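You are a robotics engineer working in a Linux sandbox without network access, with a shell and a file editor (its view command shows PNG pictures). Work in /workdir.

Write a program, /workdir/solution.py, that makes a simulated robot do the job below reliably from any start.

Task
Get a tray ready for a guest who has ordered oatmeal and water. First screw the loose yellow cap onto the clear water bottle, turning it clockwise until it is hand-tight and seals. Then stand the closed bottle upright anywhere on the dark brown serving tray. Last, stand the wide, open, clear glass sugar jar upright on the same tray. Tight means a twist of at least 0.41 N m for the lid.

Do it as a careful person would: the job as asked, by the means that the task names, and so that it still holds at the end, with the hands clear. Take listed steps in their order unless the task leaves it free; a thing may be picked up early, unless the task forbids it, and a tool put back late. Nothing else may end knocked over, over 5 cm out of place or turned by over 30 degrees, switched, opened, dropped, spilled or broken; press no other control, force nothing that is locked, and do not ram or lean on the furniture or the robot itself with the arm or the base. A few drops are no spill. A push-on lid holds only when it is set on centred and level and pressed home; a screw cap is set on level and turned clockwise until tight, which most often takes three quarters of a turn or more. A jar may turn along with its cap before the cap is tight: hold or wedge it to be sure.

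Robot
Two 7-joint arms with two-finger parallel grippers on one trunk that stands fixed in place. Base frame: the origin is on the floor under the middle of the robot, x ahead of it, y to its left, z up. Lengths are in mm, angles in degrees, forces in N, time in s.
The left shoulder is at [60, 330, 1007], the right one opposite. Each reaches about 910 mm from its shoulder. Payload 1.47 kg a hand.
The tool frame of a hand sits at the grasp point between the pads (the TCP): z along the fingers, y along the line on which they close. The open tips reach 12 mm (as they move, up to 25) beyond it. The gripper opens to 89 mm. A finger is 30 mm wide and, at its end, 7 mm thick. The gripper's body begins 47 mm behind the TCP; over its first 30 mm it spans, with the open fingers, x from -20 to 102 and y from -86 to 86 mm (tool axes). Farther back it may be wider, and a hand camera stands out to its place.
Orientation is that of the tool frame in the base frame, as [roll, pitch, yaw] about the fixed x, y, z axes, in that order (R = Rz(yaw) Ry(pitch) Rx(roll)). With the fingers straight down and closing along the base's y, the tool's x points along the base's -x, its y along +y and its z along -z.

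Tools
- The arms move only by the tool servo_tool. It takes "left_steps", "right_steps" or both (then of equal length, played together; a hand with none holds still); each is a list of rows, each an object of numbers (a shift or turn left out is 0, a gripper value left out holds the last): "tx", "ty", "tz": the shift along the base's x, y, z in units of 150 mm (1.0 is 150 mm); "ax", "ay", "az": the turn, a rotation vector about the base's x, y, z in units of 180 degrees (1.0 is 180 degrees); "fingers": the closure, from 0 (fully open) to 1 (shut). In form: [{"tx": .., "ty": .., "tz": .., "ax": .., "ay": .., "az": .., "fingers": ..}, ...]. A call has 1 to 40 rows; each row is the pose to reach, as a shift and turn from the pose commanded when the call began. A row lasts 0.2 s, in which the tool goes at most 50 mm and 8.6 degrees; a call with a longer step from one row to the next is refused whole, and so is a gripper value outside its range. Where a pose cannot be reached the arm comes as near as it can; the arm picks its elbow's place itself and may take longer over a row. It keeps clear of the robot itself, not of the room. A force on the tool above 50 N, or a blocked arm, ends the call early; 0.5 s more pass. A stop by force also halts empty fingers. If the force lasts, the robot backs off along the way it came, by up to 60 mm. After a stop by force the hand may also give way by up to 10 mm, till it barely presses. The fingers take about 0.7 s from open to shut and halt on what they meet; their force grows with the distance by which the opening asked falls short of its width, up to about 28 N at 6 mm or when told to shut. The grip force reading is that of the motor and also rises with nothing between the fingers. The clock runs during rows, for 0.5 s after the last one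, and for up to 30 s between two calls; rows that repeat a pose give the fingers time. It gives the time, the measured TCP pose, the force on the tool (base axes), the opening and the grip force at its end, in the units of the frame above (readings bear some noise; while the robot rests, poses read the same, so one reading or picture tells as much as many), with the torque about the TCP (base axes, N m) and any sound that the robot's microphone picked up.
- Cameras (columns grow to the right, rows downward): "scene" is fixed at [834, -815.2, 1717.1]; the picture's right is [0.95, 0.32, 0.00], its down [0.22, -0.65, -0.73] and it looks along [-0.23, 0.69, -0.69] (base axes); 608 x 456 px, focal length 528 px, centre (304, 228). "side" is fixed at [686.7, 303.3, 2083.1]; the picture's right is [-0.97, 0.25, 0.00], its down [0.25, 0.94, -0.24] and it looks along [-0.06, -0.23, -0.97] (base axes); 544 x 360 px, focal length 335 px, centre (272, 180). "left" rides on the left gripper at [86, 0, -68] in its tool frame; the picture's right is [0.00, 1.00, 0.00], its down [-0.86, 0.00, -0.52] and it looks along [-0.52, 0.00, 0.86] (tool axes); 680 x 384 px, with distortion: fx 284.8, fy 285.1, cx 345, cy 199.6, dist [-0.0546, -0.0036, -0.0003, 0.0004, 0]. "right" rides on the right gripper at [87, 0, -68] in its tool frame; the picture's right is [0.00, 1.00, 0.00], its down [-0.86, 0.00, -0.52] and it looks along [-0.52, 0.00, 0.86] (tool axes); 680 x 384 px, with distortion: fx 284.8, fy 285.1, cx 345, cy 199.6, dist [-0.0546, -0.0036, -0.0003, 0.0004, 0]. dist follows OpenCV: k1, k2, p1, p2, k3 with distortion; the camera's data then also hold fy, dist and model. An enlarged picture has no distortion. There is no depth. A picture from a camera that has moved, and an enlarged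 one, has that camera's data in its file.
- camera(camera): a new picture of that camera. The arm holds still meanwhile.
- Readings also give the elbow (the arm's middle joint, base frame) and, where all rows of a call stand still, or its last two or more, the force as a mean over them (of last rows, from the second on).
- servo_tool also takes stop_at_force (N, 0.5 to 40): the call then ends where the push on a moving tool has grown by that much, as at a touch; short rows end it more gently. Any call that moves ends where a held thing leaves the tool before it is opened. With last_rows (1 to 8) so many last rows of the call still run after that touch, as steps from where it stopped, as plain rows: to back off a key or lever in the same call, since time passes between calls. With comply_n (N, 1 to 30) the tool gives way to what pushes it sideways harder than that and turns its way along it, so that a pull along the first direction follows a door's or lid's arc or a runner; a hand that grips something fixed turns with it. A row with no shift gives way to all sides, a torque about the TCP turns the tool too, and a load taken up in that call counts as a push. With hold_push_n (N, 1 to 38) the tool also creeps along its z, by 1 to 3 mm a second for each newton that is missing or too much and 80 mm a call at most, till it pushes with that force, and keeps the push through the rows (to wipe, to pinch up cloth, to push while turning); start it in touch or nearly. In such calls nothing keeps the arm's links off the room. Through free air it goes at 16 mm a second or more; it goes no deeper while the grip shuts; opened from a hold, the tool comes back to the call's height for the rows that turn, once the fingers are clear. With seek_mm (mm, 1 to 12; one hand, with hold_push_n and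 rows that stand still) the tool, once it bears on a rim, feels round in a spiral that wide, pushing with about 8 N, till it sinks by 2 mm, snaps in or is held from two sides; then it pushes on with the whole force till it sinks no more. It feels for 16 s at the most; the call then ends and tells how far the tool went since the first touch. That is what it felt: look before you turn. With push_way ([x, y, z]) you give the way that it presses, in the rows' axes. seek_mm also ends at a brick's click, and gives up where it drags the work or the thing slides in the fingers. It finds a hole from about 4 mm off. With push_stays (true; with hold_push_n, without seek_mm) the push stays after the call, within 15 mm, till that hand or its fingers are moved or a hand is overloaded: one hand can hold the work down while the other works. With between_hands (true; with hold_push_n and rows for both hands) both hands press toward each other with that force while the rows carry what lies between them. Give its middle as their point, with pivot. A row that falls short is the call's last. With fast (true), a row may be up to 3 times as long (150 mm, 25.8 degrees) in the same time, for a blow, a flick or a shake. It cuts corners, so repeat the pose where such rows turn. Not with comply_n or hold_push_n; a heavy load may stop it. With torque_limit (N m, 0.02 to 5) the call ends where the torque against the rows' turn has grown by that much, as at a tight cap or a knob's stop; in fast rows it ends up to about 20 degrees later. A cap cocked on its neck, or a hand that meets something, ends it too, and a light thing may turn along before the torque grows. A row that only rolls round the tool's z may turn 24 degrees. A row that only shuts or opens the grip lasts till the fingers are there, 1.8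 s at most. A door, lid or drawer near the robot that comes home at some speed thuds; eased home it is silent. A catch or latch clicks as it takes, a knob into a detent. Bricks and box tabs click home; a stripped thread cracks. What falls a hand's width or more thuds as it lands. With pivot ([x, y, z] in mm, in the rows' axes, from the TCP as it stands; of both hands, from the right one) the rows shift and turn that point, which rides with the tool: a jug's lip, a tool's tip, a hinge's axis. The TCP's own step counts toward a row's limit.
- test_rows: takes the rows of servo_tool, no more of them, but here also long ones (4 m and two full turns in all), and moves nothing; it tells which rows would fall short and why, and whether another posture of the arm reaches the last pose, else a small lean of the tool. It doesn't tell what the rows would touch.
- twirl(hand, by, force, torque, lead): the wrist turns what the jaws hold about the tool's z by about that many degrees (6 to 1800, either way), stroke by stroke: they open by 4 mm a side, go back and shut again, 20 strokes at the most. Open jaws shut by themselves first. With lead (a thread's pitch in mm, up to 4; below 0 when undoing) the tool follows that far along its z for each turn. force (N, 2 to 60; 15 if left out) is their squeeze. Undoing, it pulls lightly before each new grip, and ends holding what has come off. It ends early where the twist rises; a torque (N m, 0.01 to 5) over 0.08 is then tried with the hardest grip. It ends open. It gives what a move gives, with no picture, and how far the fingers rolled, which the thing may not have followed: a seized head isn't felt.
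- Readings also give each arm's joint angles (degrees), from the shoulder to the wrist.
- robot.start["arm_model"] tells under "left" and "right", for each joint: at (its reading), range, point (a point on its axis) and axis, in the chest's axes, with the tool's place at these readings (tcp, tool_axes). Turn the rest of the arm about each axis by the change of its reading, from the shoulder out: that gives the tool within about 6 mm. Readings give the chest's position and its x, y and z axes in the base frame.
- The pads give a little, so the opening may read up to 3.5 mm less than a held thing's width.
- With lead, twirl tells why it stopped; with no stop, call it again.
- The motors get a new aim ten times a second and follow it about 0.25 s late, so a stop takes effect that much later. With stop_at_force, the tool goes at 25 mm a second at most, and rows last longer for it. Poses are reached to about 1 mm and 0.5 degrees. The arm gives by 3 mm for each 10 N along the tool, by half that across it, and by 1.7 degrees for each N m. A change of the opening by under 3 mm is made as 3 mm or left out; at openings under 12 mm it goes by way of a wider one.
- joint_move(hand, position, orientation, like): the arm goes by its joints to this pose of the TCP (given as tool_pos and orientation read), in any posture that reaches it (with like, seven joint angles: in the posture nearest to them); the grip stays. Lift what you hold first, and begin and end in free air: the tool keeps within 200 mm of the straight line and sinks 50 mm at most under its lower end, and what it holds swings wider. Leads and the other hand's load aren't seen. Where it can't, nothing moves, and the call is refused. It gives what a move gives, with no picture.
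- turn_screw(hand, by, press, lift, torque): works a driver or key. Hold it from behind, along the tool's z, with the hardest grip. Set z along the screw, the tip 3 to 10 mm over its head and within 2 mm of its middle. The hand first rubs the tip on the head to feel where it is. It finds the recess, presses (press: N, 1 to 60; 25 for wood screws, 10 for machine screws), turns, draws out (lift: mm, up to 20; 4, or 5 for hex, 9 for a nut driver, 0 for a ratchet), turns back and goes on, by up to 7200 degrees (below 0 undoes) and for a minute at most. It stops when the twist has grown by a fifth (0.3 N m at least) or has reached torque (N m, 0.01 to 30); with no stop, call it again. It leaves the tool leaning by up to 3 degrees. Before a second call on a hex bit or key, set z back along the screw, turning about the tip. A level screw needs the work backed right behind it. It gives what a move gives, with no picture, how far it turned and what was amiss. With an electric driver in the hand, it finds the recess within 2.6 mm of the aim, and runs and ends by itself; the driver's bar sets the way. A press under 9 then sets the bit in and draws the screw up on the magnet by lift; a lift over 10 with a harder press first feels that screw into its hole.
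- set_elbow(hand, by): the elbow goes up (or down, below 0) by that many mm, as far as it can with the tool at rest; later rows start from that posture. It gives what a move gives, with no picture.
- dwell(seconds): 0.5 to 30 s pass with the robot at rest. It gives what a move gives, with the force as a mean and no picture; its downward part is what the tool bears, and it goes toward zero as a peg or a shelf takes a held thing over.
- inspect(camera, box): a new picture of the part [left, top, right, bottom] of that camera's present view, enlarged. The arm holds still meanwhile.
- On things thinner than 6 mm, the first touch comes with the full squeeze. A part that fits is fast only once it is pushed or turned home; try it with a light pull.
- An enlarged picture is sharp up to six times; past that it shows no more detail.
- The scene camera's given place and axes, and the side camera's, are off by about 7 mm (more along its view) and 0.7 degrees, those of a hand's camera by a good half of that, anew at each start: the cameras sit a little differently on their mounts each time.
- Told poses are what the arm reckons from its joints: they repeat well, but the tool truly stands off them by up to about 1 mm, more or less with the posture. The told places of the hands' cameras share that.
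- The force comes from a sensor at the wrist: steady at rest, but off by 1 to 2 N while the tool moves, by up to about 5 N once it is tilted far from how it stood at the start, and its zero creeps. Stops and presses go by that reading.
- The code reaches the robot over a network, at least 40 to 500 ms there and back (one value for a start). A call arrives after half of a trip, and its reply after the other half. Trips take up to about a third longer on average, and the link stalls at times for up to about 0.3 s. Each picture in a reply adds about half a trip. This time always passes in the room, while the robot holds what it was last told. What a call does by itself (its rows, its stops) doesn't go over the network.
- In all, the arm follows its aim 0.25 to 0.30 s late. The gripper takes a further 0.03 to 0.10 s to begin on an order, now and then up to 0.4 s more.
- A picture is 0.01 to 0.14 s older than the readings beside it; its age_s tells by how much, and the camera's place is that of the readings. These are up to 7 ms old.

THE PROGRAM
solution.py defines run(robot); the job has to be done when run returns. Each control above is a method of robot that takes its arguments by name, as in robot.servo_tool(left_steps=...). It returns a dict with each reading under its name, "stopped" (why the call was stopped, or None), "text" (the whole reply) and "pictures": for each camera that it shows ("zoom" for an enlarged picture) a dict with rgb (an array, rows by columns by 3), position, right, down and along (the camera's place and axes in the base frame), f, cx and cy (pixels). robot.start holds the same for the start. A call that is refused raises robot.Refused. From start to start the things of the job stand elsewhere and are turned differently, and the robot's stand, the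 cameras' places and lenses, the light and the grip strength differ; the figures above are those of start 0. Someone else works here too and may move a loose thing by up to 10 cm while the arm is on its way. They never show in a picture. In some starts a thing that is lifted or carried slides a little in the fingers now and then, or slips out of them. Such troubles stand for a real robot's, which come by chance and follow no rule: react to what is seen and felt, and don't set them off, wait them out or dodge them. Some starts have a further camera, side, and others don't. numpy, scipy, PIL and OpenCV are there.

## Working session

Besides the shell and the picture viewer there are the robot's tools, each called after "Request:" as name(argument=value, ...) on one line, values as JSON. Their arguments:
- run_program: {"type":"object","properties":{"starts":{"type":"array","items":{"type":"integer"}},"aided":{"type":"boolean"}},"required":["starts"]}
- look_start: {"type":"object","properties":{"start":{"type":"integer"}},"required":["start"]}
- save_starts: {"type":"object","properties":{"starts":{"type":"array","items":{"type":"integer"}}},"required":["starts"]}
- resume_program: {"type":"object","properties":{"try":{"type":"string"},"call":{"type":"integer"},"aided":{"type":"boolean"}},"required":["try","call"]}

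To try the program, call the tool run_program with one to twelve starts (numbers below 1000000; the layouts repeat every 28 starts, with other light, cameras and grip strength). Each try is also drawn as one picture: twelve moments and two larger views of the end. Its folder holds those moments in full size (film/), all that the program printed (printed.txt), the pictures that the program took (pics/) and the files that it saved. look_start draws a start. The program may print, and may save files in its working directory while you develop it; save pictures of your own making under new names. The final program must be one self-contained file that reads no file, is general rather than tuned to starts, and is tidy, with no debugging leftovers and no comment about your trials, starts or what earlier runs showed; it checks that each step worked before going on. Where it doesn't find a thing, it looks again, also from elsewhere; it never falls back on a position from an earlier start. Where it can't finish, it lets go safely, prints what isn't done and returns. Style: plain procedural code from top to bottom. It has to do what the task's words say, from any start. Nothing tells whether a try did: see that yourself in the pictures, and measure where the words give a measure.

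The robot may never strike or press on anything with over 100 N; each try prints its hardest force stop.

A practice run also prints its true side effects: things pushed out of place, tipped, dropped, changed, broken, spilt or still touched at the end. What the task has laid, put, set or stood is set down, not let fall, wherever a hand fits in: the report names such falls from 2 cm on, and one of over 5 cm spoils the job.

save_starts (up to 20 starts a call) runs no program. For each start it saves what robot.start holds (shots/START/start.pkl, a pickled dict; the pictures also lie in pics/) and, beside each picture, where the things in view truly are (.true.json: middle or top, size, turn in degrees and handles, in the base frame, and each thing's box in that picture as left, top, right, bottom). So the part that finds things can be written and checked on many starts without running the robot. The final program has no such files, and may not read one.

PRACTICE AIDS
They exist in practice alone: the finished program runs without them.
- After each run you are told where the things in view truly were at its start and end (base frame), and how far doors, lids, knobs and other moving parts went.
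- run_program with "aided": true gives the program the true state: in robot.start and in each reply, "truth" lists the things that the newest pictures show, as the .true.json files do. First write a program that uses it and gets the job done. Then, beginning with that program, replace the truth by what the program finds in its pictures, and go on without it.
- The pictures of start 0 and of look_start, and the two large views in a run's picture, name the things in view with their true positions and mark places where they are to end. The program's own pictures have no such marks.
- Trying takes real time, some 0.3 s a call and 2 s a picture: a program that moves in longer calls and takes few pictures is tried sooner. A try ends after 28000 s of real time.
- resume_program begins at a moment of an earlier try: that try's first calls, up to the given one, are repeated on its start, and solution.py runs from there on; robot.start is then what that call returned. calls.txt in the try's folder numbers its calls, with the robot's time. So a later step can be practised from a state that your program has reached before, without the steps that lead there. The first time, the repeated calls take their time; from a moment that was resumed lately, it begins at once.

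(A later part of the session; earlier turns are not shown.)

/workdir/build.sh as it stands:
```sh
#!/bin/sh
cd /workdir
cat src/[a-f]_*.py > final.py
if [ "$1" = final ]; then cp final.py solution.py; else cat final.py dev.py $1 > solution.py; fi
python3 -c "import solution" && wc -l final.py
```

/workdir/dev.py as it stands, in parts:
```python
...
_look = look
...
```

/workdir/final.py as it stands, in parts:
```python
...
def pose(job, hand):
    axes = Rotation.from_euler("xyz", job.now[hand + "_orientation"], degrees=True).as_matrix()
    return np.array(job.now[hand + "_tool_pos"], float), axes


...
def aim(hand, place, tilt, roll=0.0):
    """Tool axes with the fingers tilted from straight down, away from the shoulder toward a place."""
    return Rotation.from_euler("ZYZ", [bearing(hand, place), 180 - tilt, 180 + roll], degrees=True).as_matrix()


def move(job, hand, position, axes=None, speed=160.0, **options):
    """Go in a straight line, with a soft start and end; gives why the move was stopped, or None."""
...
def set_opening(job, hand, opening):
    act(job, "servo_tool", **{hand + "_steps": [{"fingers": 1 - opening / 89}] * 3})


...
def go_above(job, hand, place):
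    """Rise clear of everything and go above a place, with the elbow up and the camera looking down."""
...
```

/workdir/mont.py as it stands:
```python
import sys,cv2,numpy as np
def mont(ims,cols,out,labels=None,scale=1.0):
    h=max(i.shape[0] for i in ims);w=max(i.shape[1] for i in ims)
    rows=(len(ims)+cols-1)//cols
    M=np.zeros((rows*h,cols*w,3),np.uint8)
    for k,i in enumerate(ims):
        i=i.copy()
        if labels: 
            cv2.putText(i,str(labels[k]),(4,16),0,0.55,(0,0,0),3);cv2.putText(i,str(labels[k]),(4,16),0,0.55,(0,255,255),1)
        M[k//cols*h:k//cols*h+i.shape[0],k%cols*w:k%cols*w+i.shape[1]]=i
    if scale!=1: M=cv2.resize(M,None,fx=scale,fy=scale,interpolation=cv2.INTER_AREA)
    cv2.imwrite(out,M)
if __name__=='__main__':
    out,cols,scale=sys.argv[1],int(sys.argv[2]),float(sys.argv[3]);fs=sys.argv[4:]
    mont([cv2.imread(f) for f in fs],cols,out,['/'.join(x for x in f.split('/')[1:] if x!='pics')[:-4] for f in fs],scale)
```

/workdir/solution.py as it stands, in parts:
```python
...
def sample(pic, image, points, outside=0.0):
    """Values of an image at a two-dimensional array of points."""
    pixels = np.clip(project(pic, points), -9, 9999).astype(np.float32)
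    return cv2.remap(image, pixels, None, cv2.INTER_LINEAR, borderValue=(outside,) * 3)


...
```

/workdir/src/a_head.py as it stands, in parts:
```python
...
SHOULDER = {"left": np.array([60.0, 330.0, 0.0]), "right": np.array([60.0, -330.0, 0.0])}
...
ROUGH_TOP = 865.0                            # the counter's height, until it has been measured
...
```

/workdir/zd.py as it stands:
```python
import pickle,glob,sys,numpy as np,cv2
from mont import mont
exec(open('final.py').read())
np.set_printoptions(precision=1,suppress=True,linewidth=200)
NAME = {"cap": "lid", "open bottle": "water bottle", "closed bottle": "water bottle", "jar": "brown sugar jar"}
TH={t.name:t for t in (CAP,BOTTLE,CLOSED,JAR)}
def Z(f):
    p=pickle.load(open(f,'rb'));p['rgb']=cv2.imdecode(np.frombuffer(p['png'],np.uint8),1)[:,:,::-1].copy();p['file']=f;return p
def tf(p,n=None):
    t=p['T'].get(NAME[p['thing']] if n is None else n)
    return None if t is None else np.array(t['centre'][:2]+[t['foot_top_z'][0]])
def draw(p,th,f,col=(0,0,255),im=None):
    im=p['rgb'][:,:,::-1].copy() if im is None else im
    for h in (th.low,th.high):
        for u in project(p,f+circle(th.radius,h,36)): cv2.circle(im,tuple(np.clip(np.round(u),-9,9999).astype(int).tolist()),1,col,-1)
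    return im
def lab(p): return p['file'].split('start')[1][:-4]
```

Request:
run_program(starts=[140,169,200,229,264,293,327,361,366,395,426,456])

```text
start 140: the program ran to its end; ended at 343 s after 204 calls; force stops 0; side effects: none; picture: runs/023_start140/film.png
truly, at the start (base frame, mm): water bottle middle [677.0, -16.0, 970.0], turned -176.0 degrees; serving tray middle [692.0, 259.0, 873.0], turned 87.0 degrees; brown sugar jar middle [736.0, -426.0, 989.0], turned -146.0 degrees; lid middle [556.0, -116.0, 870.0], turned 179.0 degrees; foam bowl middle [749.0, -200.0, 1040.0], turned -6.0 degrees; foam bowl middle [749.0, -200.0, 1033.0], turned -6.0 degrees; foam bowl middle [749.0, -200.0, 1027.0], turned -6.0 degrees
truly, at the end (base frame, mm): water bottle middle [697.0, 351.0, 978.0], turned -145.0 degrees; serving tray middle [692.0, 259.0, 873.0], turned 87.0 degrees; brown sugar jar middle [692.0, 192.0, 927.0], turned -90.0 degrees; lid middle [697.0, 351.0, 1082.0], turned -46.0 degrees; fruit rings knob middle [914.0, 394.0, 1079.0], turned to 0.0 degrees (shut 0.0, open 360.0); foam bowl middle [749.0, -200.0, 1040.0], turned -6.0 degrees; foam bowl middle [749.0, -200.0, 1033.0], turned -6.0 degrees; berry flakes knob middle [911.0, 229.0, 1079.0], turned to 0.0 degrees (shut 0.0, open 360.0); foam bowl middle [749.0, -200.0, 1027.0], turned -6.0 degrees; foam bowl middle [749.0, -200.0, 1020.0], turned -6.0 degrees; foam bowl middle [749.0, -200.0, 1014.0], turned -6.0 degrees; foam bowl middle [749.0, -200.0, 1007.0], turned -6.0 degrees; foam bowl middle [749.0, -200.0, 1001.0], turned -6.0 degrees; apple middle [697.0, 696.0, 1122.0], turned -148.0 degrees; foam bowl middle [749.0, -200.0, 995.0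], turned -6.0 degrees; foam bowl middle [749.0, -200.0, 988.0], turned -6.0 degrees
truly, parts that move: fruit rings knob turns from 0 (shut) to 360 (open) degrees: 0 at the start, 0 to 0 on the way, 0 at the end; berry flakes knob turns from 0 (shut) to 360 (open) degrees: 0 at the start, 0 to 0 on the way, 0 at the end; raisin flakes knob turns from 0 (shut) to 360 (open) degrees: 0 at the start, 0 to 0 on the way, 0 at the end; oatmeal kettle lid turns from 0 (shut) to 100 (open) degrees: -0 at the start, -0 to -0 on the way, -0 at the end; oatmeal kettle dial turns from 0 (shut) to 140 (open) degrees: 70 at the start, 70 to 70 on the way, 70 at the end
The cap is tight: it bears 0.59 N m.
Done: the closed bottle and the jar stand on the tray.

start 169: the program ran to its end; ended at 396 s after 220 calls; force stops 0; side effects: none; picture: runs/023_start169/film.png
truly, at the start (base frame, mm): water bottle middle [545.0, -179.0, 966.0], turned -102.0 degrees; serving tray middle [668.0, 264.0, 869.0], turned -91.0 degrees; brown sugar jar middle [773.0, -391.0, 985.0], turned -105.0 degrees; lid middle [561.0, -114.0, 866.0], turned 179.0 degrees
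truly, at the end (base frame, mm): water bottle middle [667.0, 360.0, 974.0], turned -50.0 degrees; serving tray middle [668.0, 264.0, 869.0], turned -91.0 degrees; brown sugar jar middle [671.0, 200.0, 923.0], turned -48.0 degrees; lid middle [667.0, 360.0, 1078.0], turned -54.0 degrees; foam bowl middle [755.0, -198.0, 1036.0], turned -6.0 degrees; foam bowl middle [754.0, -198.0, 1029.0], turned -6.0 degrees; fruit rings knob middle [919.0, 396.0, 1075.0], turned to 0.0 degrees (shut 0.0, open 360.0); foam bowl middle [754.0, -198.0, 1023.0], turned -6.0 degrees; berry flakes knob middle [916.0, 231.0, 1075.0], turned to 0.0 degrees (shut 0.0, open 360.0); foam bowl middle [754.0, -198.0, 1016.0], turned -6.0 degrees; foam bowl middle [754.0, -198.0, 1010.0], turned -6.0 degrees; foam bowl middle [754.0, -198.0, 1003.0], turned -6.0 degrees; foam bowl middle [754.0, -198.0, 997.0], turned -6.0 degrees; foam bowl middle [754.0, -198.0, 991.0], turned -6.0 degrees; apple middle [702.0, 698.0, 1118.0], turned -148.0 degrees; foam bowl middle [754.0, -198.0, 984.0], turned -6.0 degrees
truly, parts that move: fruit rings knob turns from 0 (shut) to 360 (open) degrees: 0 at the start, 0 to 0 on the way, 0 at the end; berry flakes knob turns from 0 (shut) to 360 (open) degrees: 0 at the start, 0 to 0 on the way, 0 at the end; oatmeal kettle dial turns from 0 (shut) to 140 (open) degrees: 70 at the start, 70 to 70 on the way, 70 at the end; oatmeal kettle lid turns from 0 (shut) to 100 (open) degrees: -0 at the start, -0 to -0 on the way, -0 at the end; raisin flakes knob turns from 0 (shut) to 360 (open) degrees: 0 at the start, 0 to 0 on the way, 0 at the end
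The cap is tight: it bears 0.57 N m.
Done: the closed bottle and the jar stand on the tray.

start 200: the program ran to its end; ended at 383 s after 218 calls; force stops 0; side effects: none; picture: runs/023_start200/film.png
truly, at the start (base frame, mm): water bottle middle [731.0, -69.0, 968.0], turned -126.0 degrees; serving tray middle [741.0, 361.0, 871.0], turned -79.0 degrees; brown sugar jar middle [697.0, -487.0, 987.0], turned -179.0 degrees
truly, at the end (base frame, mm): water bottle middle [729.0, 456.0, 976.0], turned -93.0 degrees; serving tray middle [741.0, 361.0, 871.0], turned -79.0 degrees; brown sugar jar middle [760.0, 299.0, 925.0], turned -110.0 degrees; lid middle [729.0, 456.0, 1080.0], turned -46.0 degrees; foam bowl middle [769.0, -241.0, 1038.0], turned -10.0 degrees; foam bowl middle [769.0, -241.0, 1031.0], turned -10.0 degrees; foam bowl middle [769.0, -241.0, 1025.0], turned -10.0 degrees; foam bowl middle [769.0, -241.0, 1018.0], turned -10.0 degrees; foam bowl middle [769.0, -241.0, 1012.0], turned -10.0 degrees; apple middle [774.0, 656.0, 1120.0], turned -152.0 degrees; foam bowl middle [769.0, -241.0, 1005.0], turned -10.0 degrees; fruit rings knob middle [972.0, 342.0, 1077.0], turned to 0.0 degrees (shut 0.0, open 360.0); foam bowl middle [769.0, -241.0, 999.0], turned -10.0 degrees; foam bowl middle [769.0, -241.0, 993.0], turned -10.0 degrees; foam bowl middle [769.0, -241.0, 986.0], turned -10.0 degrees; foam bowl middle [769.0, -241.0, 980.0], turned -10.0 degrees
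truly, parts that move: fruit rings knob turns from 0 (shut) to 360 (open) degrees: 0 at the start, 0 to 0 on the way, 0 at the end; berry flakes knob turns from 0 (shut) to 360 (open) degrees: 0 at the start, 0 to 0 on the way, 0 at the end; raisin flakes knob turns from 0 (shut) to 360 (open) degrees: 0 at the start, 0 to 0 on the way, 0 at the end; oatmeal kettle lid turns from 0 (shut) to 100 (open) degrees: -0 at the start, -0 to -0 on the way, -0 at the end; oatmeal kettle dial turns from 0 (shut) to 140 (open) degrees: 70 at the start, 70 to 70 on the way, 70 at the end
The cap is tight: it bears 0.56 N m.
Done: the closed bottle and the jar stand on the tray.

start 229: the program ran to its end; ended at 400 s after 247 calls; force stops 0; side effects: none; picture: runs/023_start229/film.png
truly, at the start (base frame, mm): water bottle middle [687.0, 12.0, 974.0], turned 53.0 degrees; serving tray middle [697.0, 374.0, 877.0], turned -10.0 degrees; brown sugar jar middle [824.0, -325.0, 993.0], turned -81.0 degrees; lid middle [590.0, -75.0, 874.0], turned -178.0 degrees; foam bowl middle [788.0, -149.0, 1044.0], turned -4.0 degrees; foam bowl middle [788.0, -149.0, 1037.0], turned -4.0 degrees; foam bowl middle [788.0, -149.0, 1031.0], turned -4.0 degrees; foam bowl middle [788.0, -149.0, 1024.0], turned -4.0 degrees; foam bowl middle [788.0, -149.0, 1018.0], turned -4.0 degrees; foam bowl middle [788.0, -149.0, 1011.0], turned -4.0 degrees; foam bowl middle [788.0, -149.0, 1005.0], turned -4.0 degrees
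truly, at the end (base frame, mm): water bottle middle [790.0, 358.0, 982.0], turned 78.0 degrees; serving tray middle [697.0, 374.0, 877.0], turned -10.0 degrees; brown sugar jar middle [640.0, 382.0, 931.0], turned -25.0 degrees; lid middle [790.0, 358.0, 1086.0], turned -50.0 degrees; berry flakes knob middle [929.0, 287.0, 1083.0], turned to 0.0 degrees (shut 0.0, open 360.0); fruit rings knob middle [924.0, 452.0, 1083.0], turned to 0.0 degrees (shut 0.0, open 360.0); foam bowl middle [788.0, -149.0, 1044.0], turned -4.0 degrees; foam bowl middle [788.0, -149.0, 1037.0], turned -4.0 degrees; foam bowl middle [788.0, -149.0, 1031.0], turned -4.0 degrees; foam bowl middle [788.0, -149.0, 1024.0], turned -4.0 degrees; foam bowl middle [788.0, -149.0, 1018.0], turned -4.0 degrees; oatmeal kettle lid middle [879.0, -727.0, 1202.0], turned to -0.0 degrees (shut 0.0, open 100.0); foam bowl middle [788.0, -149.0, 1011.0], turned -4.0 degrees; foam bowl middle [788.0, -149.0, 1005.0], turned -4.0 degrees; bowl riser middle [791.0, -249.0, 903.0], turned -88.0 degrees; foam bowl middle [788.0, -149.0, 999.0], turned -4.0 degrees
truly, parts that move: berry flakes knob turns from 0 (shut) to 360 (open) degrees: 0 at the start, 0 to 0 on the way, 0 at the end; fruit rings knob turns from 0 (shut) to 360 (open) degrees: 0 at the start, 0 to 0 on the way, 0 at the end; raisin flakes knob turns from 0 (shut) to 360 (open) degrees: 0 at the start, 0 to 0 on the way, 0 at the end; oatmeal kettle lid turns from 0 (shut) to 100 (open) degrees: -0 at the start, -0 to -0 on the way, -0 at the end; oatmeal kettle dial turns from 0 (shut) to 140 (open) degrees: 70 at the start, 70 to 70 on the way, 70 at the end
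The cap is tight: it bears 0.56 N m.
Done: the closed bottle and the jar stand on the tray.

start 264: the program ran to its end; ended at 122 s after 99 calls; force stops 0; side effects: staff bottle/cap on the floor; picture: runs/023_start264/film.png
truly, at the start (base frame, mm): water bottle middle [533.0, -214.0, 962.0], turned 95.0 degrees; serving tray middle [644.0, 235.0, 865.0], turned -98.0 degrees; brown sugar jar middle [673.0, -445.0, 981.0], turned -64.0 degrees; lid middle [527.0, -119.0, 862.0], turned 178.0 degrees
truly, at the end (base frame, mm): water bottle middle [529.0, -279.0, 962.0], turned 93.0 degrees; serving tray middle [644.0, 235.0, 865.0], turned -98.0 degrees; brown sugar jar middle [673.0, -445.0, 981.0], turned -64.0 degrees; foam bowl middle [719.0, -207.0, 1031.0], turned -8.0 degrees; foam bowl middle [719.0, -207.0, 1025.0], turned -8.0 degrees; foam bowl middle [719.0, -207.0, 1019.0], turned -8.0 degrees; foam bowl middle [719.0, -207.0, 1012.0], turned -8.0 degrees; foam bowl middle [719.0, -207.0, 1006.0], turned -8.0 degrees; apple middle [684.0, 690.0, 1114.0], turned -149.0 degrees; foam bowl middle [719.0, -207.0, 999.0], turned -8.0 degrees; foam bowl middle [719.0, -207.0, 993.0], turned -8.0 degrees; foam bowl middle [719.0, -207.0, 986.0], turned -8.0 degrees; foam bowl middle [719.0, -207.0, 980.0], turned -8.0 degrees; foam bowl middle [719.0, -207.0, 974.0], turned -8.0 degrees; foam bowl middle [719.0, -207.0, 967.0], turned -8.0 degrees; foam bowl middle [719.0, -207.0, 961.0], turned -8.0 degrees
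truly, parts that move: fruit rings knob turns from 0 (shut) to 360 (open) degrees: 0 at the start, 0 to 0 on the way, 0 at the end; berry flakes knob turns from 0 (shut) to 360 (open) degrees: 0 at the start, 0 to 0 on the way, 0 at the end; raisin flakes knob turns from 0 (shut) to 360 (open) degrees: 0 at the start, 0 to 0 on the way, 0 at the end
The cap slipped or touched something on its way.
Not done: screw the cap onto the bottle, stand the bottle on the tray, stand the jar on the tray. Reason: the cap is not to be seen standing on the counter.

start 293: the program ran to its end; ended at 422 s after 211 calls; force stops 0; side effects: none; picture: runs/023_start293/film.png
truly, at the start (base frame, mm): water bottle middle [626.0, 102.0, 973.0], turned -96.0 degrees; serving tray middle [657.0, 457.0, 875.0], turned 16.0 degrees; brown sugar jar middle [767.0, -291.0, 992.0], turned 96.0 degrees
truly, at the end (base frame, mm): water bottle middle [751.0, 483.0, 981.0], turned -63.0 degrees; serving tray middle [657.0, 457.0, 875.0], turned 16.0 degrees; brown sugar jar middle [606.0, 437.0, 930.0], turned 161.0 degrees; lid middle [751.0, 483.0, 1085.0], turned -38.0 degrees; berry flakes knob middle [914.0, 317.0, 1082.0], turned to 0.0 degrees (shut 0.0, open 360.0); fruit rings knob middle [899.0, 481.0, 1082.0], turned to 0.0 degrees (shut 0.0, open 360.0); foam bowl middle [799.0, -127.0, 1042.0], turned 0.0 degrees; foam bowl middle [799.0, -127.0, 1036.0], turned 0.0 degrees; foam bowl middle [799.0, -127.0, 1029.0], turned 0.0 degrees; oatmeal kettle lid middle [925.0, -698.0, 1200.0], turned to -0.0 degrees (shut 0.0, open 100.0); foam bowl middle [799.0, -127.0, 1023.0], turned 0.0 degrees; foam bowl middle [799.0, -127.0, 1016.0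], turned 0.0 degrees; raisin flakes knob middle [929.0, 153.0, 1082.0], turned to 0.0 degrees (shut 0.0, open 360.0); foam bowl middle [799.0, -127.0, 1010.0], turned 0.0 degrees; bowl riser middle [808.0, -227.0, 901.0], turned -85.0 degrees; foam bowl middle [799.0, -127.0, 1004.0], turned 0.0 degrees
truly, parts that move: berry flakes knob turns from 0 (shut) to 360 (open) degrees: 0 at the start, 0 to 0 on the way, 0 at the end; fruit rings knob turns from 0 (shut) to 360 (open) degrees: 0 at the start, 0 to 0 on the way, 0 at the end; raisin flakes knob turns from 0 (shut) to 360 (open) degrees: 0 at the start, 0 to 0 on the way, 0 at the end; oatmeal kettle dial turns from 0 (shut) to 140 (open) degrees: 70 at the start, 70 to 70 on the way, 70 at the end; oatmeal kettle lid turns from 0 (shut) to 100 (open) degrees: -0 at the start, -0 to -0 on the way, -0 at the end
The cap is tight: it bears 0.56 N m.
Done: the closed bottle and the jar stand on the tray.

start 327: the program ran to its end; ended at 428 s after 237 calls; force stops 0; side effects: none; picture: runs/023_start327/film.png
truly, at the start (base frame, mm): water bottle middle [721.0, 154.0, 979.0], turned -109.0 degrees; serving tray middle [590.0, 499.0, 882.0], turned 105.0 degrees; brown sugar jar middle [727.0, -308.0, 998.0], turned -73.0 degrees; lid middle [542.0, -26.0, 879.0], turned -175.0 degrees
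truly, at the end (base frame, mm): water bottle middle [565.0, 589.0, 987.0], turned -74.0 degrees; serving tray middle [590.0, 499.0, 882.0], turned 105.0 degrees; brown sugar jar middle [611.0, 438.0, 936.0], turned -6.0 degrees; lid middle [565.0, 589.0, 1091.0], turned -28.0 degrees; berry flakes knob middle [856.0, 358.0, 1088.0], turned to 0.0 degrees (shut 0.0, open 360.0); fruit rings knob middle [841.0, 522.0, 1088.0], turned to 0.0 degrees (shut 0.0, open 360.0); raisin flakes knob middle [872.0, 193.0, 1088.0], turned to 0.0 degrees (shut 0.0, open 360.0); oatmeal kettle dial middle [714.0, -672.0, 912.0], turned to 70.0 degrees (shut 0.0, open 140.0); foam bowl middle [744.0, -87.0, 1049.0], turned 0.0 degrees; foam bowl middle [744.0, -87.0, 1042.0], turned 0.0 degrees; foam bowl middle [744.0, -87.0, 1036.0], turned 0.0 degrees; bowl riser middle [753.0, -187.0, 908.0], turned -85.0 degrees; foam bowl middle [744.0, -87.0, 1029.0], turned 0.0 degrees
truly, parts that move: berry flakes knob turns from 0 (shut) to 360 (open) degrees: 0 at the start, 0 to 0 on the way, 0 at the end; fruit rings knob turns from 0 (shut) to 360 (open) degrees: 0 at the start, 0 to 0 on the way, 0 at the end; raisin flakes knob turns from 0 (shut) to 360 (open) degrees: 0 at the start, 0 to 0 on the way, 0 at the end; oatmeal kettle dial turns from 0 (shut) to 140 (open) degrees: 70 at the start, 70 to 70 on the way, 70 at the end; oatmeal kettle lid turns from 0 (shut) to 100 (open) degrees: -0 at the start, -0 to -0 on the way, -0 at the end
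The cap is tight: it bears 0.63 N m.
The jar slipped or touched something on its way.
Done: the closed bottle and the jar stand on the tray.

start 361: the program ran to its end; ended at 396 s after 231 calls; force stops 0; side effects: none; picture: runs/023_start361/film.png
truly, at the start (base frame, mm): water bottle middle [559.0, -264.0, 981.0], turned -42.0 degrees; serving tray middle [614.0, 417.0, 884.0], turned 101.0 degrees; brown sugar jar middle [789.0, -431.0, 1000.0], turned -71.0 degrees
truly, at the end (base frame, mm): water bottle middle [597.0, 511.0, 989.0], turned 28.0 degrees; serving tray middle [614.0, 417.0, 884.0], turned 101.0 degrees; brown sugar jar middle [632.0, 355.0, 938.0], turned 5.0 degrees; lid middle [597.0, 511.0, 1093.0], turned -28.0 degrees; foam bowl middle [752.0, -201.0, 1050.0], turned -2.0 degrees; foam bowl middle [752.0, -201.0, 1044.0], turned -2.0 degrees; foam bowl middle [752.0, -201.0, 1038.0], turned -2.0 degrees; foam bowl middle [752.0, -201.0, 1031.0], turned -2.0 degrees; foam bowl middle [752.0, -201.0, 1025.0], turned -2.0 degrees; fruit rings knob middle [869.0, 404.0, 1090.0], turned to 0.0 degrees (shut 0.0, open 360.0); foam bowl middle [752.0, -201.0, 1018.0], turned -2.0 degrees; apple middle [629.0, 688.0, 1133.0], turned -144.0 degrees; foam bowl middle [752.0, -201.0, 1012.0], turned -2.0 degrees; foam bowl middle [752.0, -201.0, 1005.0], turned -2.0 degrees; foam bowl middle [752.0, -201.0, 999.0], turned -2.0 degrees; berry flakes knob middle [879.0, 239.0, 1090.0], turned to 0.0 degrees (shut 0.0, open 360.0)
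truly, parts that move: fruit rings knob turns from 0 (shut) to 360 (open) degrees: 0 at the start, 0 to 0 on the way, 0 at the end; berry flakes knob turns from 0 (shut) to 360 (open) degrees: 0 at the start, 0 to 0 on the way, 0 at the end; oatmeal kettle dial turns from 0 (shut) to 140 (open) degrees: 70 at the start, 70 to 70 on the way, 70 at the end; oatmeal kettle lid turns from 0 (shut) to 100 (open) degrees: -0 at the start, -0 to -0 on the way, -0 at the end; raisin flakes knob turns from 0 (shut) to 360 (open) degrees: 0 at the start, 0 to 0 on the way, 0 at the end
The cap is tight: it bears 0.69 N m.
Done: the closed bottle and the jar stand on the tray.

start 366: the program ran to its end; ended at 533 s after 282 calls; force stops 0; side effects: none; picture: runs/023_start366/film.png
truly, at the start (base frame, mm): water bottle middle [699.0, 89.0, 981.0], turned -3.0 degrees; serving tray middle [640.0, 425.0, 884.0], turned 87.0 degrees; brown sugar jar middle [772.0, -345.0, 1000.0], turned 64.0 degrees; lid middle [589.0, -34.0, 881.0], turned -178.0 degrees; foam bowl middle [787.0, -106.0, 1050.0], turned -3.0 degrees; foam bowl middle [787.0, -106.0, 1044.0], turned -3.0 degrees; foam bowl middle [787.0, -106.0, 1038.0], turned -3.0 degrees; foam bowl middle [787.0, -106.0, 1031.0], turned -3.0 degrees; foam bowl middle [787.0, -106.0, 1025.0], turned -3.0 degrees; foam bowl middle [787.0, -106.0, 1018.0], turned -3.0 degrees; foam bowl middle [787.0, -106.0, 1012.0], turned -3.0 degrees; foam bowl middle [787.0, -106.0, 1005.0], turned -3.0 degrees; foam bowl middle [787.0, -106.0, 999.0], turned -3.0 degrees
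truly, at the end (base frame, mm): water bottle middle [646.0, 522.0, 989.0], turned 33.0 degrees; serving tray middle [640.0, 425.0, 884.0], turned 87.0 degrees; brown sugar jar middle [641.0, 363.0, 938.0], turned 117.0 degrees; lid middle [646.0, 522.0, 1093.0], turned -36.0 degrees; berry flakes knob middle [922.0, 333.0, 1090.0], turned to 0.0 degrees (shut 0.0, open 360.0); oatmeal kettle lid middle [887.0, -682.0, 1208.0], turned to -0.0 degrees (shut 0.0, open 100.0); fruit rings knob middle [915.0, 497.0, 1090.0], turned to 0.0 degrees (shut 0.0, open 360.0); raisin flakes knob middle [929.0, 168.0, 1090.0], turned to 0.0 degrees (shut 0.0, open 360.0); foam bowl middle [787.0, -106.0, 1050.0], turned -3.0 degrees; foam bowl middle [787.0, -106.0, 1044.0], turned -3.0 degrees; oatmeal kettle dial middle [728.0, -689.0, 914.0], turned to 70.0 degrees (shut 0.0, open 140.0); foam bowl middle [787.0, -106.0, 1038.0], turned -3.0 degrees; foam bowl middle [787.0, -106.0, 1031.0], turned -3.0 degrees; bowl riser middle [792.0, -206.0, 910.0], turned -88.0 degrees; foam bowl middle [787.0, -106.0, 1025.0], turned -3.0 degrees; foam bowl middle [787.0, -106.0, 1018.0], turned -3.0 degrees
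truly, parts that move: berry flakes knob turns from 0 (shut) to 360 (open) degrees: 0 at the start, 0 to 0 on the way, 0 at the end; fruit rings knob turns from 0 (shut) to 360 (open) degrees: 0 at the start, 0 to 0 on the way, 0 at the end; raisin flakes knob turns from 0 (shut) to 360 (open) degrees: 0 at the start, 0 to 0 on the way, 0 at the end; oatmeal kettle dial turns from 0 (shut) to 140 (open) degrees: 70 at the start, 70 to 70 on the way, 70 at the end; oatmeal kettle lid turns from 0 (shut) to 100 (open) degrees: -0 at the start, -0 to -0 on the way, -0 at the end
The cap slipped or touched something on its way.
The open bottle slipped or touched something on its way.
The cap is tight: it bears 0.59 N m.
The closed bottle slipped or touched something on its way.
Done: the closed bottle and the jar stand on the tray.

start 395: the program ran to its end; ended at 349 s after 207 calls; force stops 0; side effects: none; picture: runs/023_start395/film.png
truly, at the start (base frame, mm): water bottle middle [674.0, -61.0, 981.0], turned -164.0 degrees; serving tray middle [692.0, 275.0, 883.0], turned 82.0 degrees; brown sugar jar middle [665.0, -495.0, 999.0], turned 12.0 degrees; lid middle [536.0, -165.0, 881.0], turned 173.0 degrees; foam bowl middle [719.0, -268.0, 1050.0], turned -12.0 degrees; foam bowl middle [719.0, -268.0, 1044.0], turned -12.0 degrees; foam bowl middle [719.0, -268.0, 1037.0], turned -12.0 degrees; foam bowl middle [719.0, -268.0, 1031.0], turned -12.0 degrees; foam bowl middle [719.0, -268.0, 1024.0], turned -12.0 degrees; foam bowl middle [719.0, -268.0, 1018.0], turned -12.0 degrees; foam bowl middle [719.0, -268.0, 1011.0], turned -12.0 degrees; foam bowl middle [719.0, -268.0, 1005.0], turned -12.0 degrees; foam bowl middle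 [719.0, -268.0, 999.0], turned -12.0 degrees; foam bowl middle [719.0, -268.0, 992.0], turned -12.0 degrees; foam bowl middle [719.0, -268.0, 986.0], turned -12.0 degrees; foam bowl middle [719.0, -268.0, 979.0], turned -12.0 degrees
truly, at the end (base frame, mm): water bottle middle [709.0, 371.0, 989.0], turned -132.0 degrees; serving tray middle [692.0, 275.0, 883.0], turned 82.0 degrees; brown sugar jar middle [689.0, 213.0, 937.0], turned 77.0 degrees; lid middle [709.0, 371.0, 1092.0], turned -44.0 degrees; foam bowl middle [719.0, -268.0, 1050.0], turned -12.0 degrees; foam bowl middle [719.0, -268.0, 1044.0], turned -12.0 degrees; apple middle [759.0, 628.0, 1132.0], turned -154.0 degrees; foam bowl middle [719.0, -268.0, 1037.0], turned -12.0 degrees; foam bowl middle [719.0, -268.0, 1031.0], turned -12.0 degrees; foam bowl middle [719.0, -268.0, 1024.0], turned -12.0 degrees; foam bowl middle [719.0, -268.0, 1018.0], turned -12.0 degrees; foam bowl middle [719.0, -268.0, 1011.0], turned -12.0 degrees; foam bowl middle [719.0, -268.0, 1005.0], turned -12.0 degrees; foam bowl middle [719.0, -268.0, 999.0], turned -12.0 degrees; fruit rings knob middle [945.0, 306.0, 1089.0], turned to 0.0 degrees (shut 0.0, open 360.0); foam bowl middle [719.0, -268.0, 992.0], turned -12.0 degrees
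truly, parts that move: fruit rings knob turns from 0 (shut) to 360 (open) degrees: 0 at the start, 0 to 0 on the way, 0 at the end; berry flakes knob turns from 0 (shut) to 360 (open) degrees: 0 at the start, 0 to 0 on the way, 0 at the end; raisin flakes knob turns from 0 (shut) to 360 (open) degrees: 0 at the start, 0 to 0 on the way, 0 at the end; oatmeal kettle lid turns from 0 (shut) to 100 (open) degrees: -0 at the start, -0 to -0 on the way, -0 at the end; oatmeal kettle dial turns from 0 (shut) to 140 (open) degrees: 70 at the start, 70 to 70 on the way, 70 at the end
The cap is tight: it bears 0.60 N m.
Done: the closed bottle and the jar stand on the tray.

start 426: the program ran to its end; ended at 390 s after 224 calls; force stops 0; side effects: none; picture: runs/023_start426/film.png
truly, at the start (base frame, mm): water bottle middle [516.0, -160.0, 964.0], turned -62.0 degrees; serving tray middle [620.0, 419.0, 866.0], turned -109.0 degrees; brown sugar jar middle [714.0, -356.0, 982.0], turned 62.0 degrees
truly, at the end (base frame, mm): water bottle middle [656.0, 511.0, 972.0], turned 2.0 degrees; serving tray middle [620.0, 419.0, 866.0], turned -109.0 degrees; brown sugar jar middle [608.0, 363.0, 920.0], turned 129.0 degrees; lid middle [656.0, 511.0, 1075.0], turned -40.0 degrees; berry flakes knob middle [879.0, 266.0, 1072.0], turned to 0.0 degrees (shut 0.0, open 360.0); fruit rings knob middle [881.0, 431.0, 1072.0], turned to 0.0 degrees (shut 0.0, open 360.0); foam bowl middle [722.0, -165.0, 1033.0], turned -6.0 degrees; foam bowl middle [722.0, -165.0, 1027.0], turned -6.0 degrees; foam bowl middle [722.0, -165.0, 1020.0], turned -6.0 degrees; foam bowl middle [722.0, -165.0, 1014.0], turned -6.0 degrees; foam bowl middle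 [722.0, -165.0, 1007.0], turned -6.0 degrees; foam bowl middle [722.0, -165.0, 1001.0], turned -6.0 degrees; foam bowl middle [722.0, -165.0, 995.0], turned -6.0 degrees; bowl riser middle [721.0, -265.0, 892.0], turned -90.0 degrees; foam bowl middle [722.0, -165.0, 988.0], turned -6.0 degrees; foam bowl middle [722.0, -165.0, 982.0], turned -6.0 degrees
truly, parts that move: berry flakes knob turns from 0 (shut) to 360 (open) degrees: 0 at the start, 0 to 0 on the way, 0 at the end; fruit rings knob turns from 0 (shut) to 360 (open) degrees: 0 at the start, 0 to 0 on the way, 0 at the end; raisin flakes knob turns from 0 (shut) to 360 (open) degrees: 0 at the start, 0 to 0 on the way, 0 at the end; oatmeal kettle lid turns from 0 (shut) to 100 (open) degrees: -0 at the start, -0 to -0 on the way, -0 at the end; oatmeal kettle dial turns from 0 (shut) to 140 (open) degrees: 70 at the start, 70 to 70 on the way, 70 at the end
The cap is tight: it bears 0.69 N m.
Done: the closed bottle and the jar stand on the tray.

start 456: the program ran to its end; ended at 538 s after 260 calls; force stops 0; side effects: none; picture: runs/023_start456/film.png
truly, at the start (base frame, mm): water bottle middle [611.0, -79.0, 962.0], turned -172.0 degrees; serving tray middle [698.0, 269.0, 865.0], turned -10.0 degrees; brown sugar jar middle [724.0, -437.0, 981.0], turned -162.0 degrees; lid middle [565.0, -144.0, 862.0], turned 174.0 degrees; foam bowl middle [751.0, -243.0, 1031.0], turned -11.0 degrees; foam bowl middle [751.0, -243.0, 1025.0], turned -11.0 degrees
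truly, at the end (base frame, mm): water bottle middle [796.0, 259.0, 970.0], turned -140.0 degrees; serving tray middle [698.0, 269.0, 865.0], turned -10.0 degrees; brown sugar jar middle [643.0, 280.0, 919.0], turned -107.0 degrees; lid middle [796.0, 259.0, 1074.0], turned -56.0 degrees; foam bowl middle [751.0, -243.0, 1031.0], turned -11.0 degrees; foam bowl middle [751.0, -243.0, 1025.0], turned -11.0 degrees; foam bowl middle [751.0, -243.0, 1019.0], turned -11.0 degrees; foam bowl middle [751.0, -243.0, 1012.0], turned -11.0 degrees; apple middle [772.0, 654.0, 1114.0], turned -153.0 degrees; foam bowl middle [751.0, -243.0, 1006.0], turned -11.0 degrees; fruit rings knob middle [964.0, 336.0, 1071.0], turned to 0.0 degrees (shut 0.0, open 360.0); foam bowl middle [751.0, -243.0, 999.0], turned -11.0 degrees; foam bowl middle [751.0, -243.0, 993.0], turned -11.0 degrees; foam bowl middle [751.0, -243.0, 986.0], turned -11.0 degrees; foam bowl middle [751.0, -243.0, 980.0], turned -11.0 degrees; foam bowl middle [751.0, -243.0, 974.0], turned -11.0 degrees
truly, parts that move: fruit rings knob turns from 0 (shut) to 360 (open) degrees: 0 at the start, 0 to 0 on the way, 0 at the end; berry flakes knob turns from 0 (shut) to 360 (open) degrees: 0 at the start, 0 to 0 on the way, 0 at the end; raisin flakes knob turns from 0 (shut) to 360 (open) degrees: 0 at the start, 0 to 0 on the way, 0 at the end; oatmeal kettle dial turns from 0 (shut) to 140 (open) degrees: 70 at the start, 70 to 70 on the way, 70 at the end
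The cap is tight: it bears 0.58 N m.
The jar slipped or touched something on its way.
Done: the closed bottle and the jar stand on the tray.
```

```bash
cd /workdir; cp solution.py sol_023.py; cp -r src src_023; sed -n 58,76p runs/023_start264/calls.txt | tr '\n' ';'
```

```text
58 71.4 s inspect;59 74.1 s servo_tool;60 74.2 s camera;61 74.3 s inspect;62 78.5 s servo_tool;63 81.3 s servo_tool;64 82.5 s servo_tool;65 84.1 s servo_tool;66 85.4 s servo_tool;67 91.4 s servo_tool;68 96.9 s servo_tool;69 98.5 s servo_tool;70 101.7 s servo_tool;71 103.5 s servo_tool;72 107.3 s joint_move;73 107.4 s camera;74 107.9 s inspect;75 109.2 s joint_move;76 109.3 s camera;
```

View /workdir/runs/023_start264/film.png

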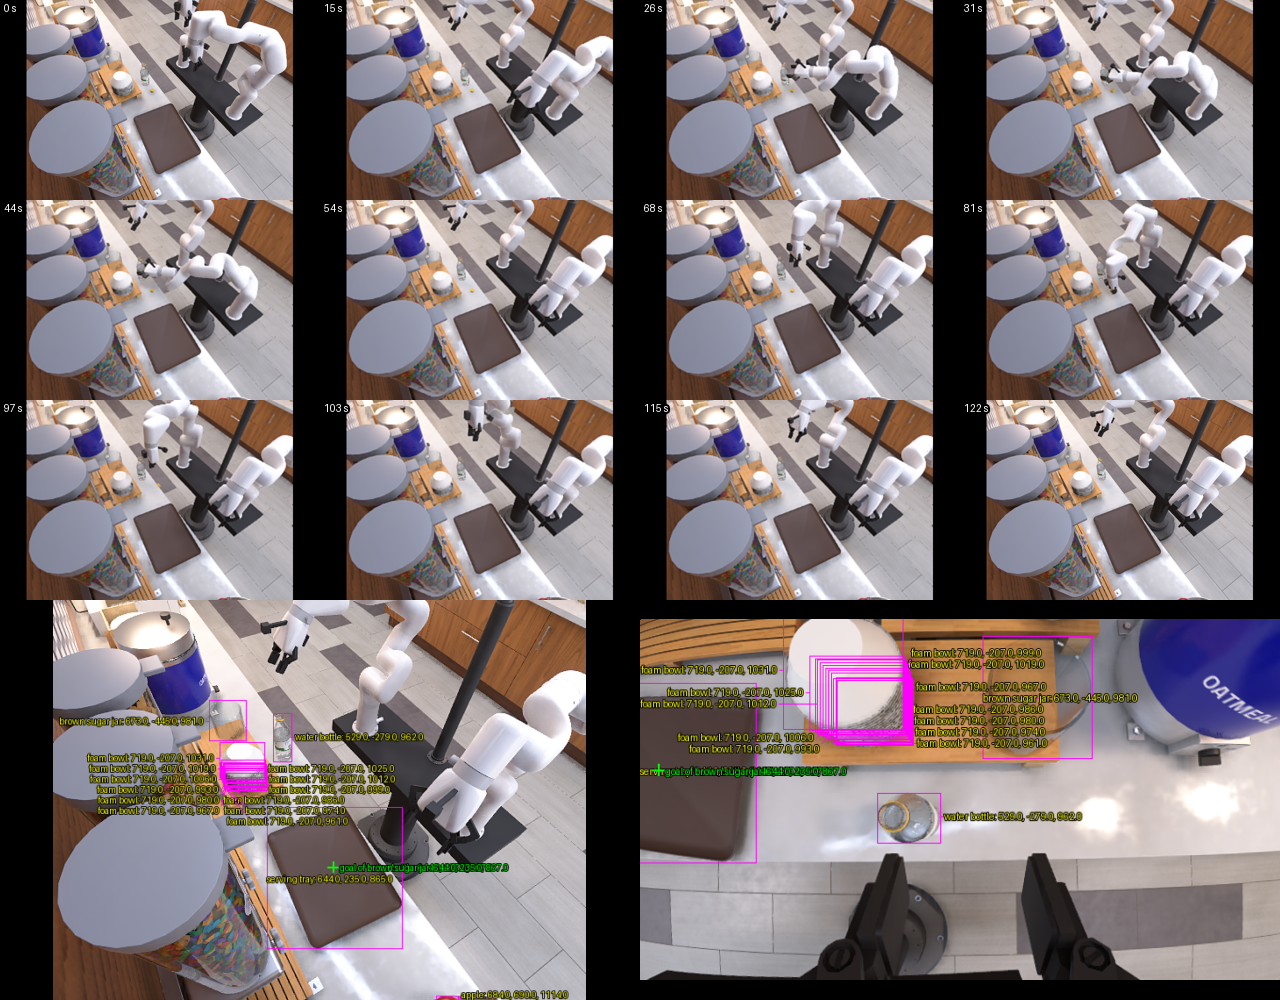

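```bash
cd /workdir && cat > res.py <<'E'


def run(robot):
    job = SimpleNamespace(robot=robot, now=dict(robot.start), top=ROUGH_TOP, mount=dict.fromkeys(SHOULDER, np.zeros(3)))
    at = np.array([480., -200, 1150])
    go_above(job, "right", at); go_above(job, "left", np.array([480., 300, 0]))
    move(job, "right", at, aim("right", SHOULDER["left"], 0))
    axes = Rotation.from_euler("ZYZ", [-70, 180 - 105, 180], degrees=True).as_matrix()
    move(job, "left", np.array([480., 130, 1200]), axes)
    print(pose(job, "left"), pose(job, "right"))
    P = []
    for w in (89, 54, 44, 31):
        set_opening(job, "right", w)
        P.append(dict(_look(job, "left", [300, 0, 600, 260]), tool=pose(job, "right")))
    pickle.dump(P, open("span.pkl", "wb"))
E
./build.sh res.py
```

```text
769 final.py
```

Request:
run_program(starts=[25], aided=true)

```text
start 25: the program ran to its end; ended at 21 s after 12 calls; force stops 0; side effects: none; picture: runs/024_start25/film.png
truly, at the start (base frame, mm): water bottle middle [659.0, -258.0, 977.0], turned -42.0 degrees; serving tray middle [714.0, 423.0, 879.0], turned 101.0 degrees; brown sugar jar middle [889.0, -425.0, 995.0], turned -71.0 degrees
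truly, at the end (base frame, mm): water bottle middle [659.0, -258.0, 977.0], turned -42.0 degrees; serving tray middle [714.0, 423.0, 879.0], turned 101.0 degrees; brown sugar jar middle [889.0, -425.0, 995.0], turned -71.0 degrees; lid middle [652.0, -127.0, 877.0], turned -177.0 degrees; foam bowl middle [852.0, -195.0, 1046.0], turned -2.0 degrees; foam bowl middle [852.0, -195.0, 1040.0], turned -2.0 degrees; foam bowl middle [852.0, -195.0, 1033.0], turned -2.0 degrees; foam bowl middle [852.0, -195.0, 1027.0], turned -2.0 degrees; foam bowl middle [852.0, -195.0, 1020.0], turned -2.0 degrees; foam bowl middle [852.0, -195.0, 1014.0], turned -2.0 degrees; foam bowl middle [852.0, -195.0, 1007.0], turned -2.0 degrees; foam bowl middle [852.0, -195.0, 1001.0], turned -2.0 degrees; foam bowl middle [852.0, -195.0, 995.0], turned -2.0 degrees; foam bowl middle [852.0, -195.0, 988.0], turned -2.0 degrees; foam bowl middle [852.0, -195.0, 982.0], turned -2.0 degrees; foam bowl middle [852.0, -195.0, 975.0], turned -2.0 degrees
(array([ 479.7,  129.2, 1199. ]), array([[-0.1, -0.9,  0.3],
       [ 0.2, -0.3, -0.9],
       [ 1. ,  0. ,  0.3]])) (array([ 480.3, -200.1, 1150.6]), array([[ 0.,  1., -0.],
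       [ 1., -0., -0.],
       [-0., -0., -1.]]))
```

```bash
cd /workdir && cp sol_023.py solution.py && cat > t1.py <<'E'
from zd import *
P=pickle.load(open('runs/024_start25/span.pkl','rb')); ims=[]
for p in P:
    pos,ax=p['tool']; z,y=np.mgrid[-220:30:0.6,-100:100:0.6]
    g=pos+y[...,None]*ax[:,1]+z[...,None]*ax[:,2]
    im=sample(p,p['rgb'],g)[:,:,::-1].copy()
    for v,c in ((86,(0,0,255)),(70,(0,255,0))):
        for s in (-1,1): cv2.line(im,(int((100+s*v)/0.6),0),(int((100+s*v)/0.6),420),c,1)
    ims.append(im)
cv2.imwrite('v.png',np.hstack(ims))
E
python3 t1.py
```

```text
(no output)
```

View /workdir/v.png

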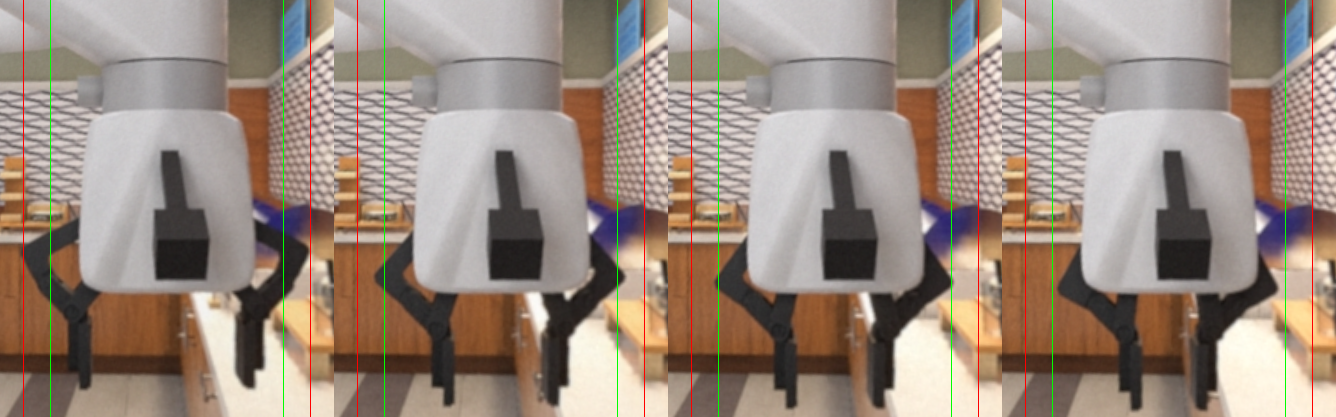

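```bash
cd /workdir && for r in runs/015_* runs/019_* runs/022_*; do grep -B2 -A3 -E "carry/move L.* w (5|6)[0-9].*(TOUCH|left the tool)" $r/log.txt | grep -E "TRUE water|carry/|set_down/" | sed 's/ q \[[^]]*\]//; s/Mz [^ ]*//; s/  */ /g; s/\[ /[/g; s/TRUE water bottle/T/; s/stopped in row//; s/(left hand)://; s/[a-z_]*\/\([a-z_]*\)\/[a-z_]* L/\1/; s/ t[0-9]* / /' | tr '\n' ' ' | cut -c1-420; done | grep . | head -14
```

```text
48 rise [676.5 -16.4 967.5] F [0.7 -0.2 -2.2] w 61.5 28.0  49 carry [676.6 -17.3 992.5] F [1.1 -0.2 0.3] w 60.5 27.4 [' 7  TOUCH'] 50 lower [676.4 -17.2 992.5] F [1.2 -0.4 0.2] w 60.5 27.3 [' 4  TOUCH'] 51 release [676.7 -17.4 992.6] F [1. -0.5 2.1] w 88.8 0.0  52 release [610.6 19.5 1069.7] F [0.6 -0.1 2.2] w 88.8 0.0  
128 rise [561.8 -277.9 961.3] F [-0.4 -0.5 -2.6] w 61.3 27.6  129 carry [562.3 -277.4 981.5] F [-1. 0.4 -0.4] w 61.3 27.8 [' 7  TOUCH'] 130 lower [562.1 -277.2 981.4] F [-0.4 -0.3 0.6] w 61.3 27.7 [' 4  TOUCH'] 131 release [562.2 -277.2 981.4] F [-0.6 -0.4 1.7] w 88.8 0.1  132 release [514.1 -220. 1058.5] F [-0.4 0. 1.7] w 88.8 0.2  
118 rise [593.6 -95.2 963.9] F [1.6 1.4 3.6] w 59.3 27.7  119 carry [593.4 -95.3 963.9] F [1.4 0. -1.2] w 59.3 27.3 [' 4  TOUCH'] 120 lower [593.2 -95.2 963.8] F [1.3 0.3 0. ] w 59.3 27.3 [' 4  TOUCH'] 121 release [593.6 -95.9 963.8] F [1. 0.2 0.8] w 88.9 0.0  122 release [534.7 -47.8 1040.7] F [1.3 0.5 0.6] w 88.9 0.2   T [593. -96. 883. 2.] yaw -24.0 139 carry [593.3 -96.1 990.1] F [1.3 0.5 -4.1] w 59.3 28.0 [' 10 
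121 rise [644.4 41.1 977.2] F [2.1 -3.1 0.5] w 62.9 0.8  122 carry [642.6 41.4 977.3] F [0.4 -3.3 -1.4] w 61.3 27.6 [' 4  TOUCH'] 123 lower [642.4 41.4 977.3] F [1.2 -3.1 -0.3] w 61.3 28.0 [' 4  TOUCH'] 124 release [642.4 41.4 977.4] F [1.3 -2.8 -0.4] w 88.8 0.0  125 release [575.3 74.3 1054.2] F [1.4 -2.8 -0.5] w 88.8 0.1  
51 rise [719.7 16.5 960.5] F [-0.2 0.2 -5.4] w 60.8 27.2  52 carry [720.5 16.4 973.6] F [-0.4 0.1 -4.6] w 60.5 27.7 [' 6  TOUCH'] 53 lower [720.5 16.3 973.6] F [0. 0.2 -3.1] w 60.5 27.9 [' 4  TOUCH'] 54 release [720.5 16.3 973.6] F [-0.1 0.1 -0.8] w 88.9 0.1  55 release [652.6 47.5 1051. ] F [-0.4 0. -1.1] w 88.9 0.1   T [581. -9. 858. 1.] yaw 43.0 137 carry [577.8 -7.4 998.3] F [0.5 1.3 0.5] w 61.6 0.7 [' 9  TOUCH']
144 rise [555.8 -24.5 962.9] F [0.6 -0.2 3.9] w 59.6 27.5  145 carry [555.8 -24.5 962.9] F [1.4 0.5 -1.8] w 59.6 27.4 [' 1  TOUCH'] 146 lower [555.8 -24.4 962.9] F [1.4 -0.4 -0.9] w 59.6 28.0 [' 4  TOUCH'] 147 release [555.9 -24.5 965.2] F [1.5 0.9 -1.5] w 88.8 0.0  148 release [495.1 19.9 1040.1] F [1. 0.7 -1.8] w 88.8 0.2  
30 rise [564.7 51. 979.8] F [-0.2 0.1 3.1] w 60.3 27.3  31 carry [564.5 51.1 979.9] F [0.2 -0.9 -2. ] w 60.3 27.6 [' 4  TOUCH'] 32 lower [564. 51.1 979.7] F [-0.5 -0.5 0. ] w 60.3 27.3 [' 4  TOUCH'] 33 release [564.1 51.4 979.7] F [0.3 -0.2 0. ] w 88.8 0.1  34 release [498.3 87.9 1056.8] F [0.2 -0.1 0. ] w 88.8 0.0  51 carry [561.4 51.5 998.7] F [0. -0.1 -4.2] w 60.3 27.2   T [579. 12. 870. 9.] yaw 72.0 53 carry [565
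31 carry [588.1 76.7 996. ] F [0.5 -0.3 -4.3] w 61.3 27.3   T [581. 103. 872. 1.] yaw -61.0 33 carry [581.7 103.1 997.3] F [1.1 0.4 -0.4] w 62.7 1.3 [' 8  TOUCH'] 34 release [581.6 102.9 997.3] F [0.4 -0.3 -0.3] w 88.5 0.0  35 release [512.8 132.7 1073.5] F [0.1 0.4 -0.1] w 88.5 0.1  36 release [443.3 162.6 1151.9] F [0. 0. -0.3] w 88.5 0.0  
```

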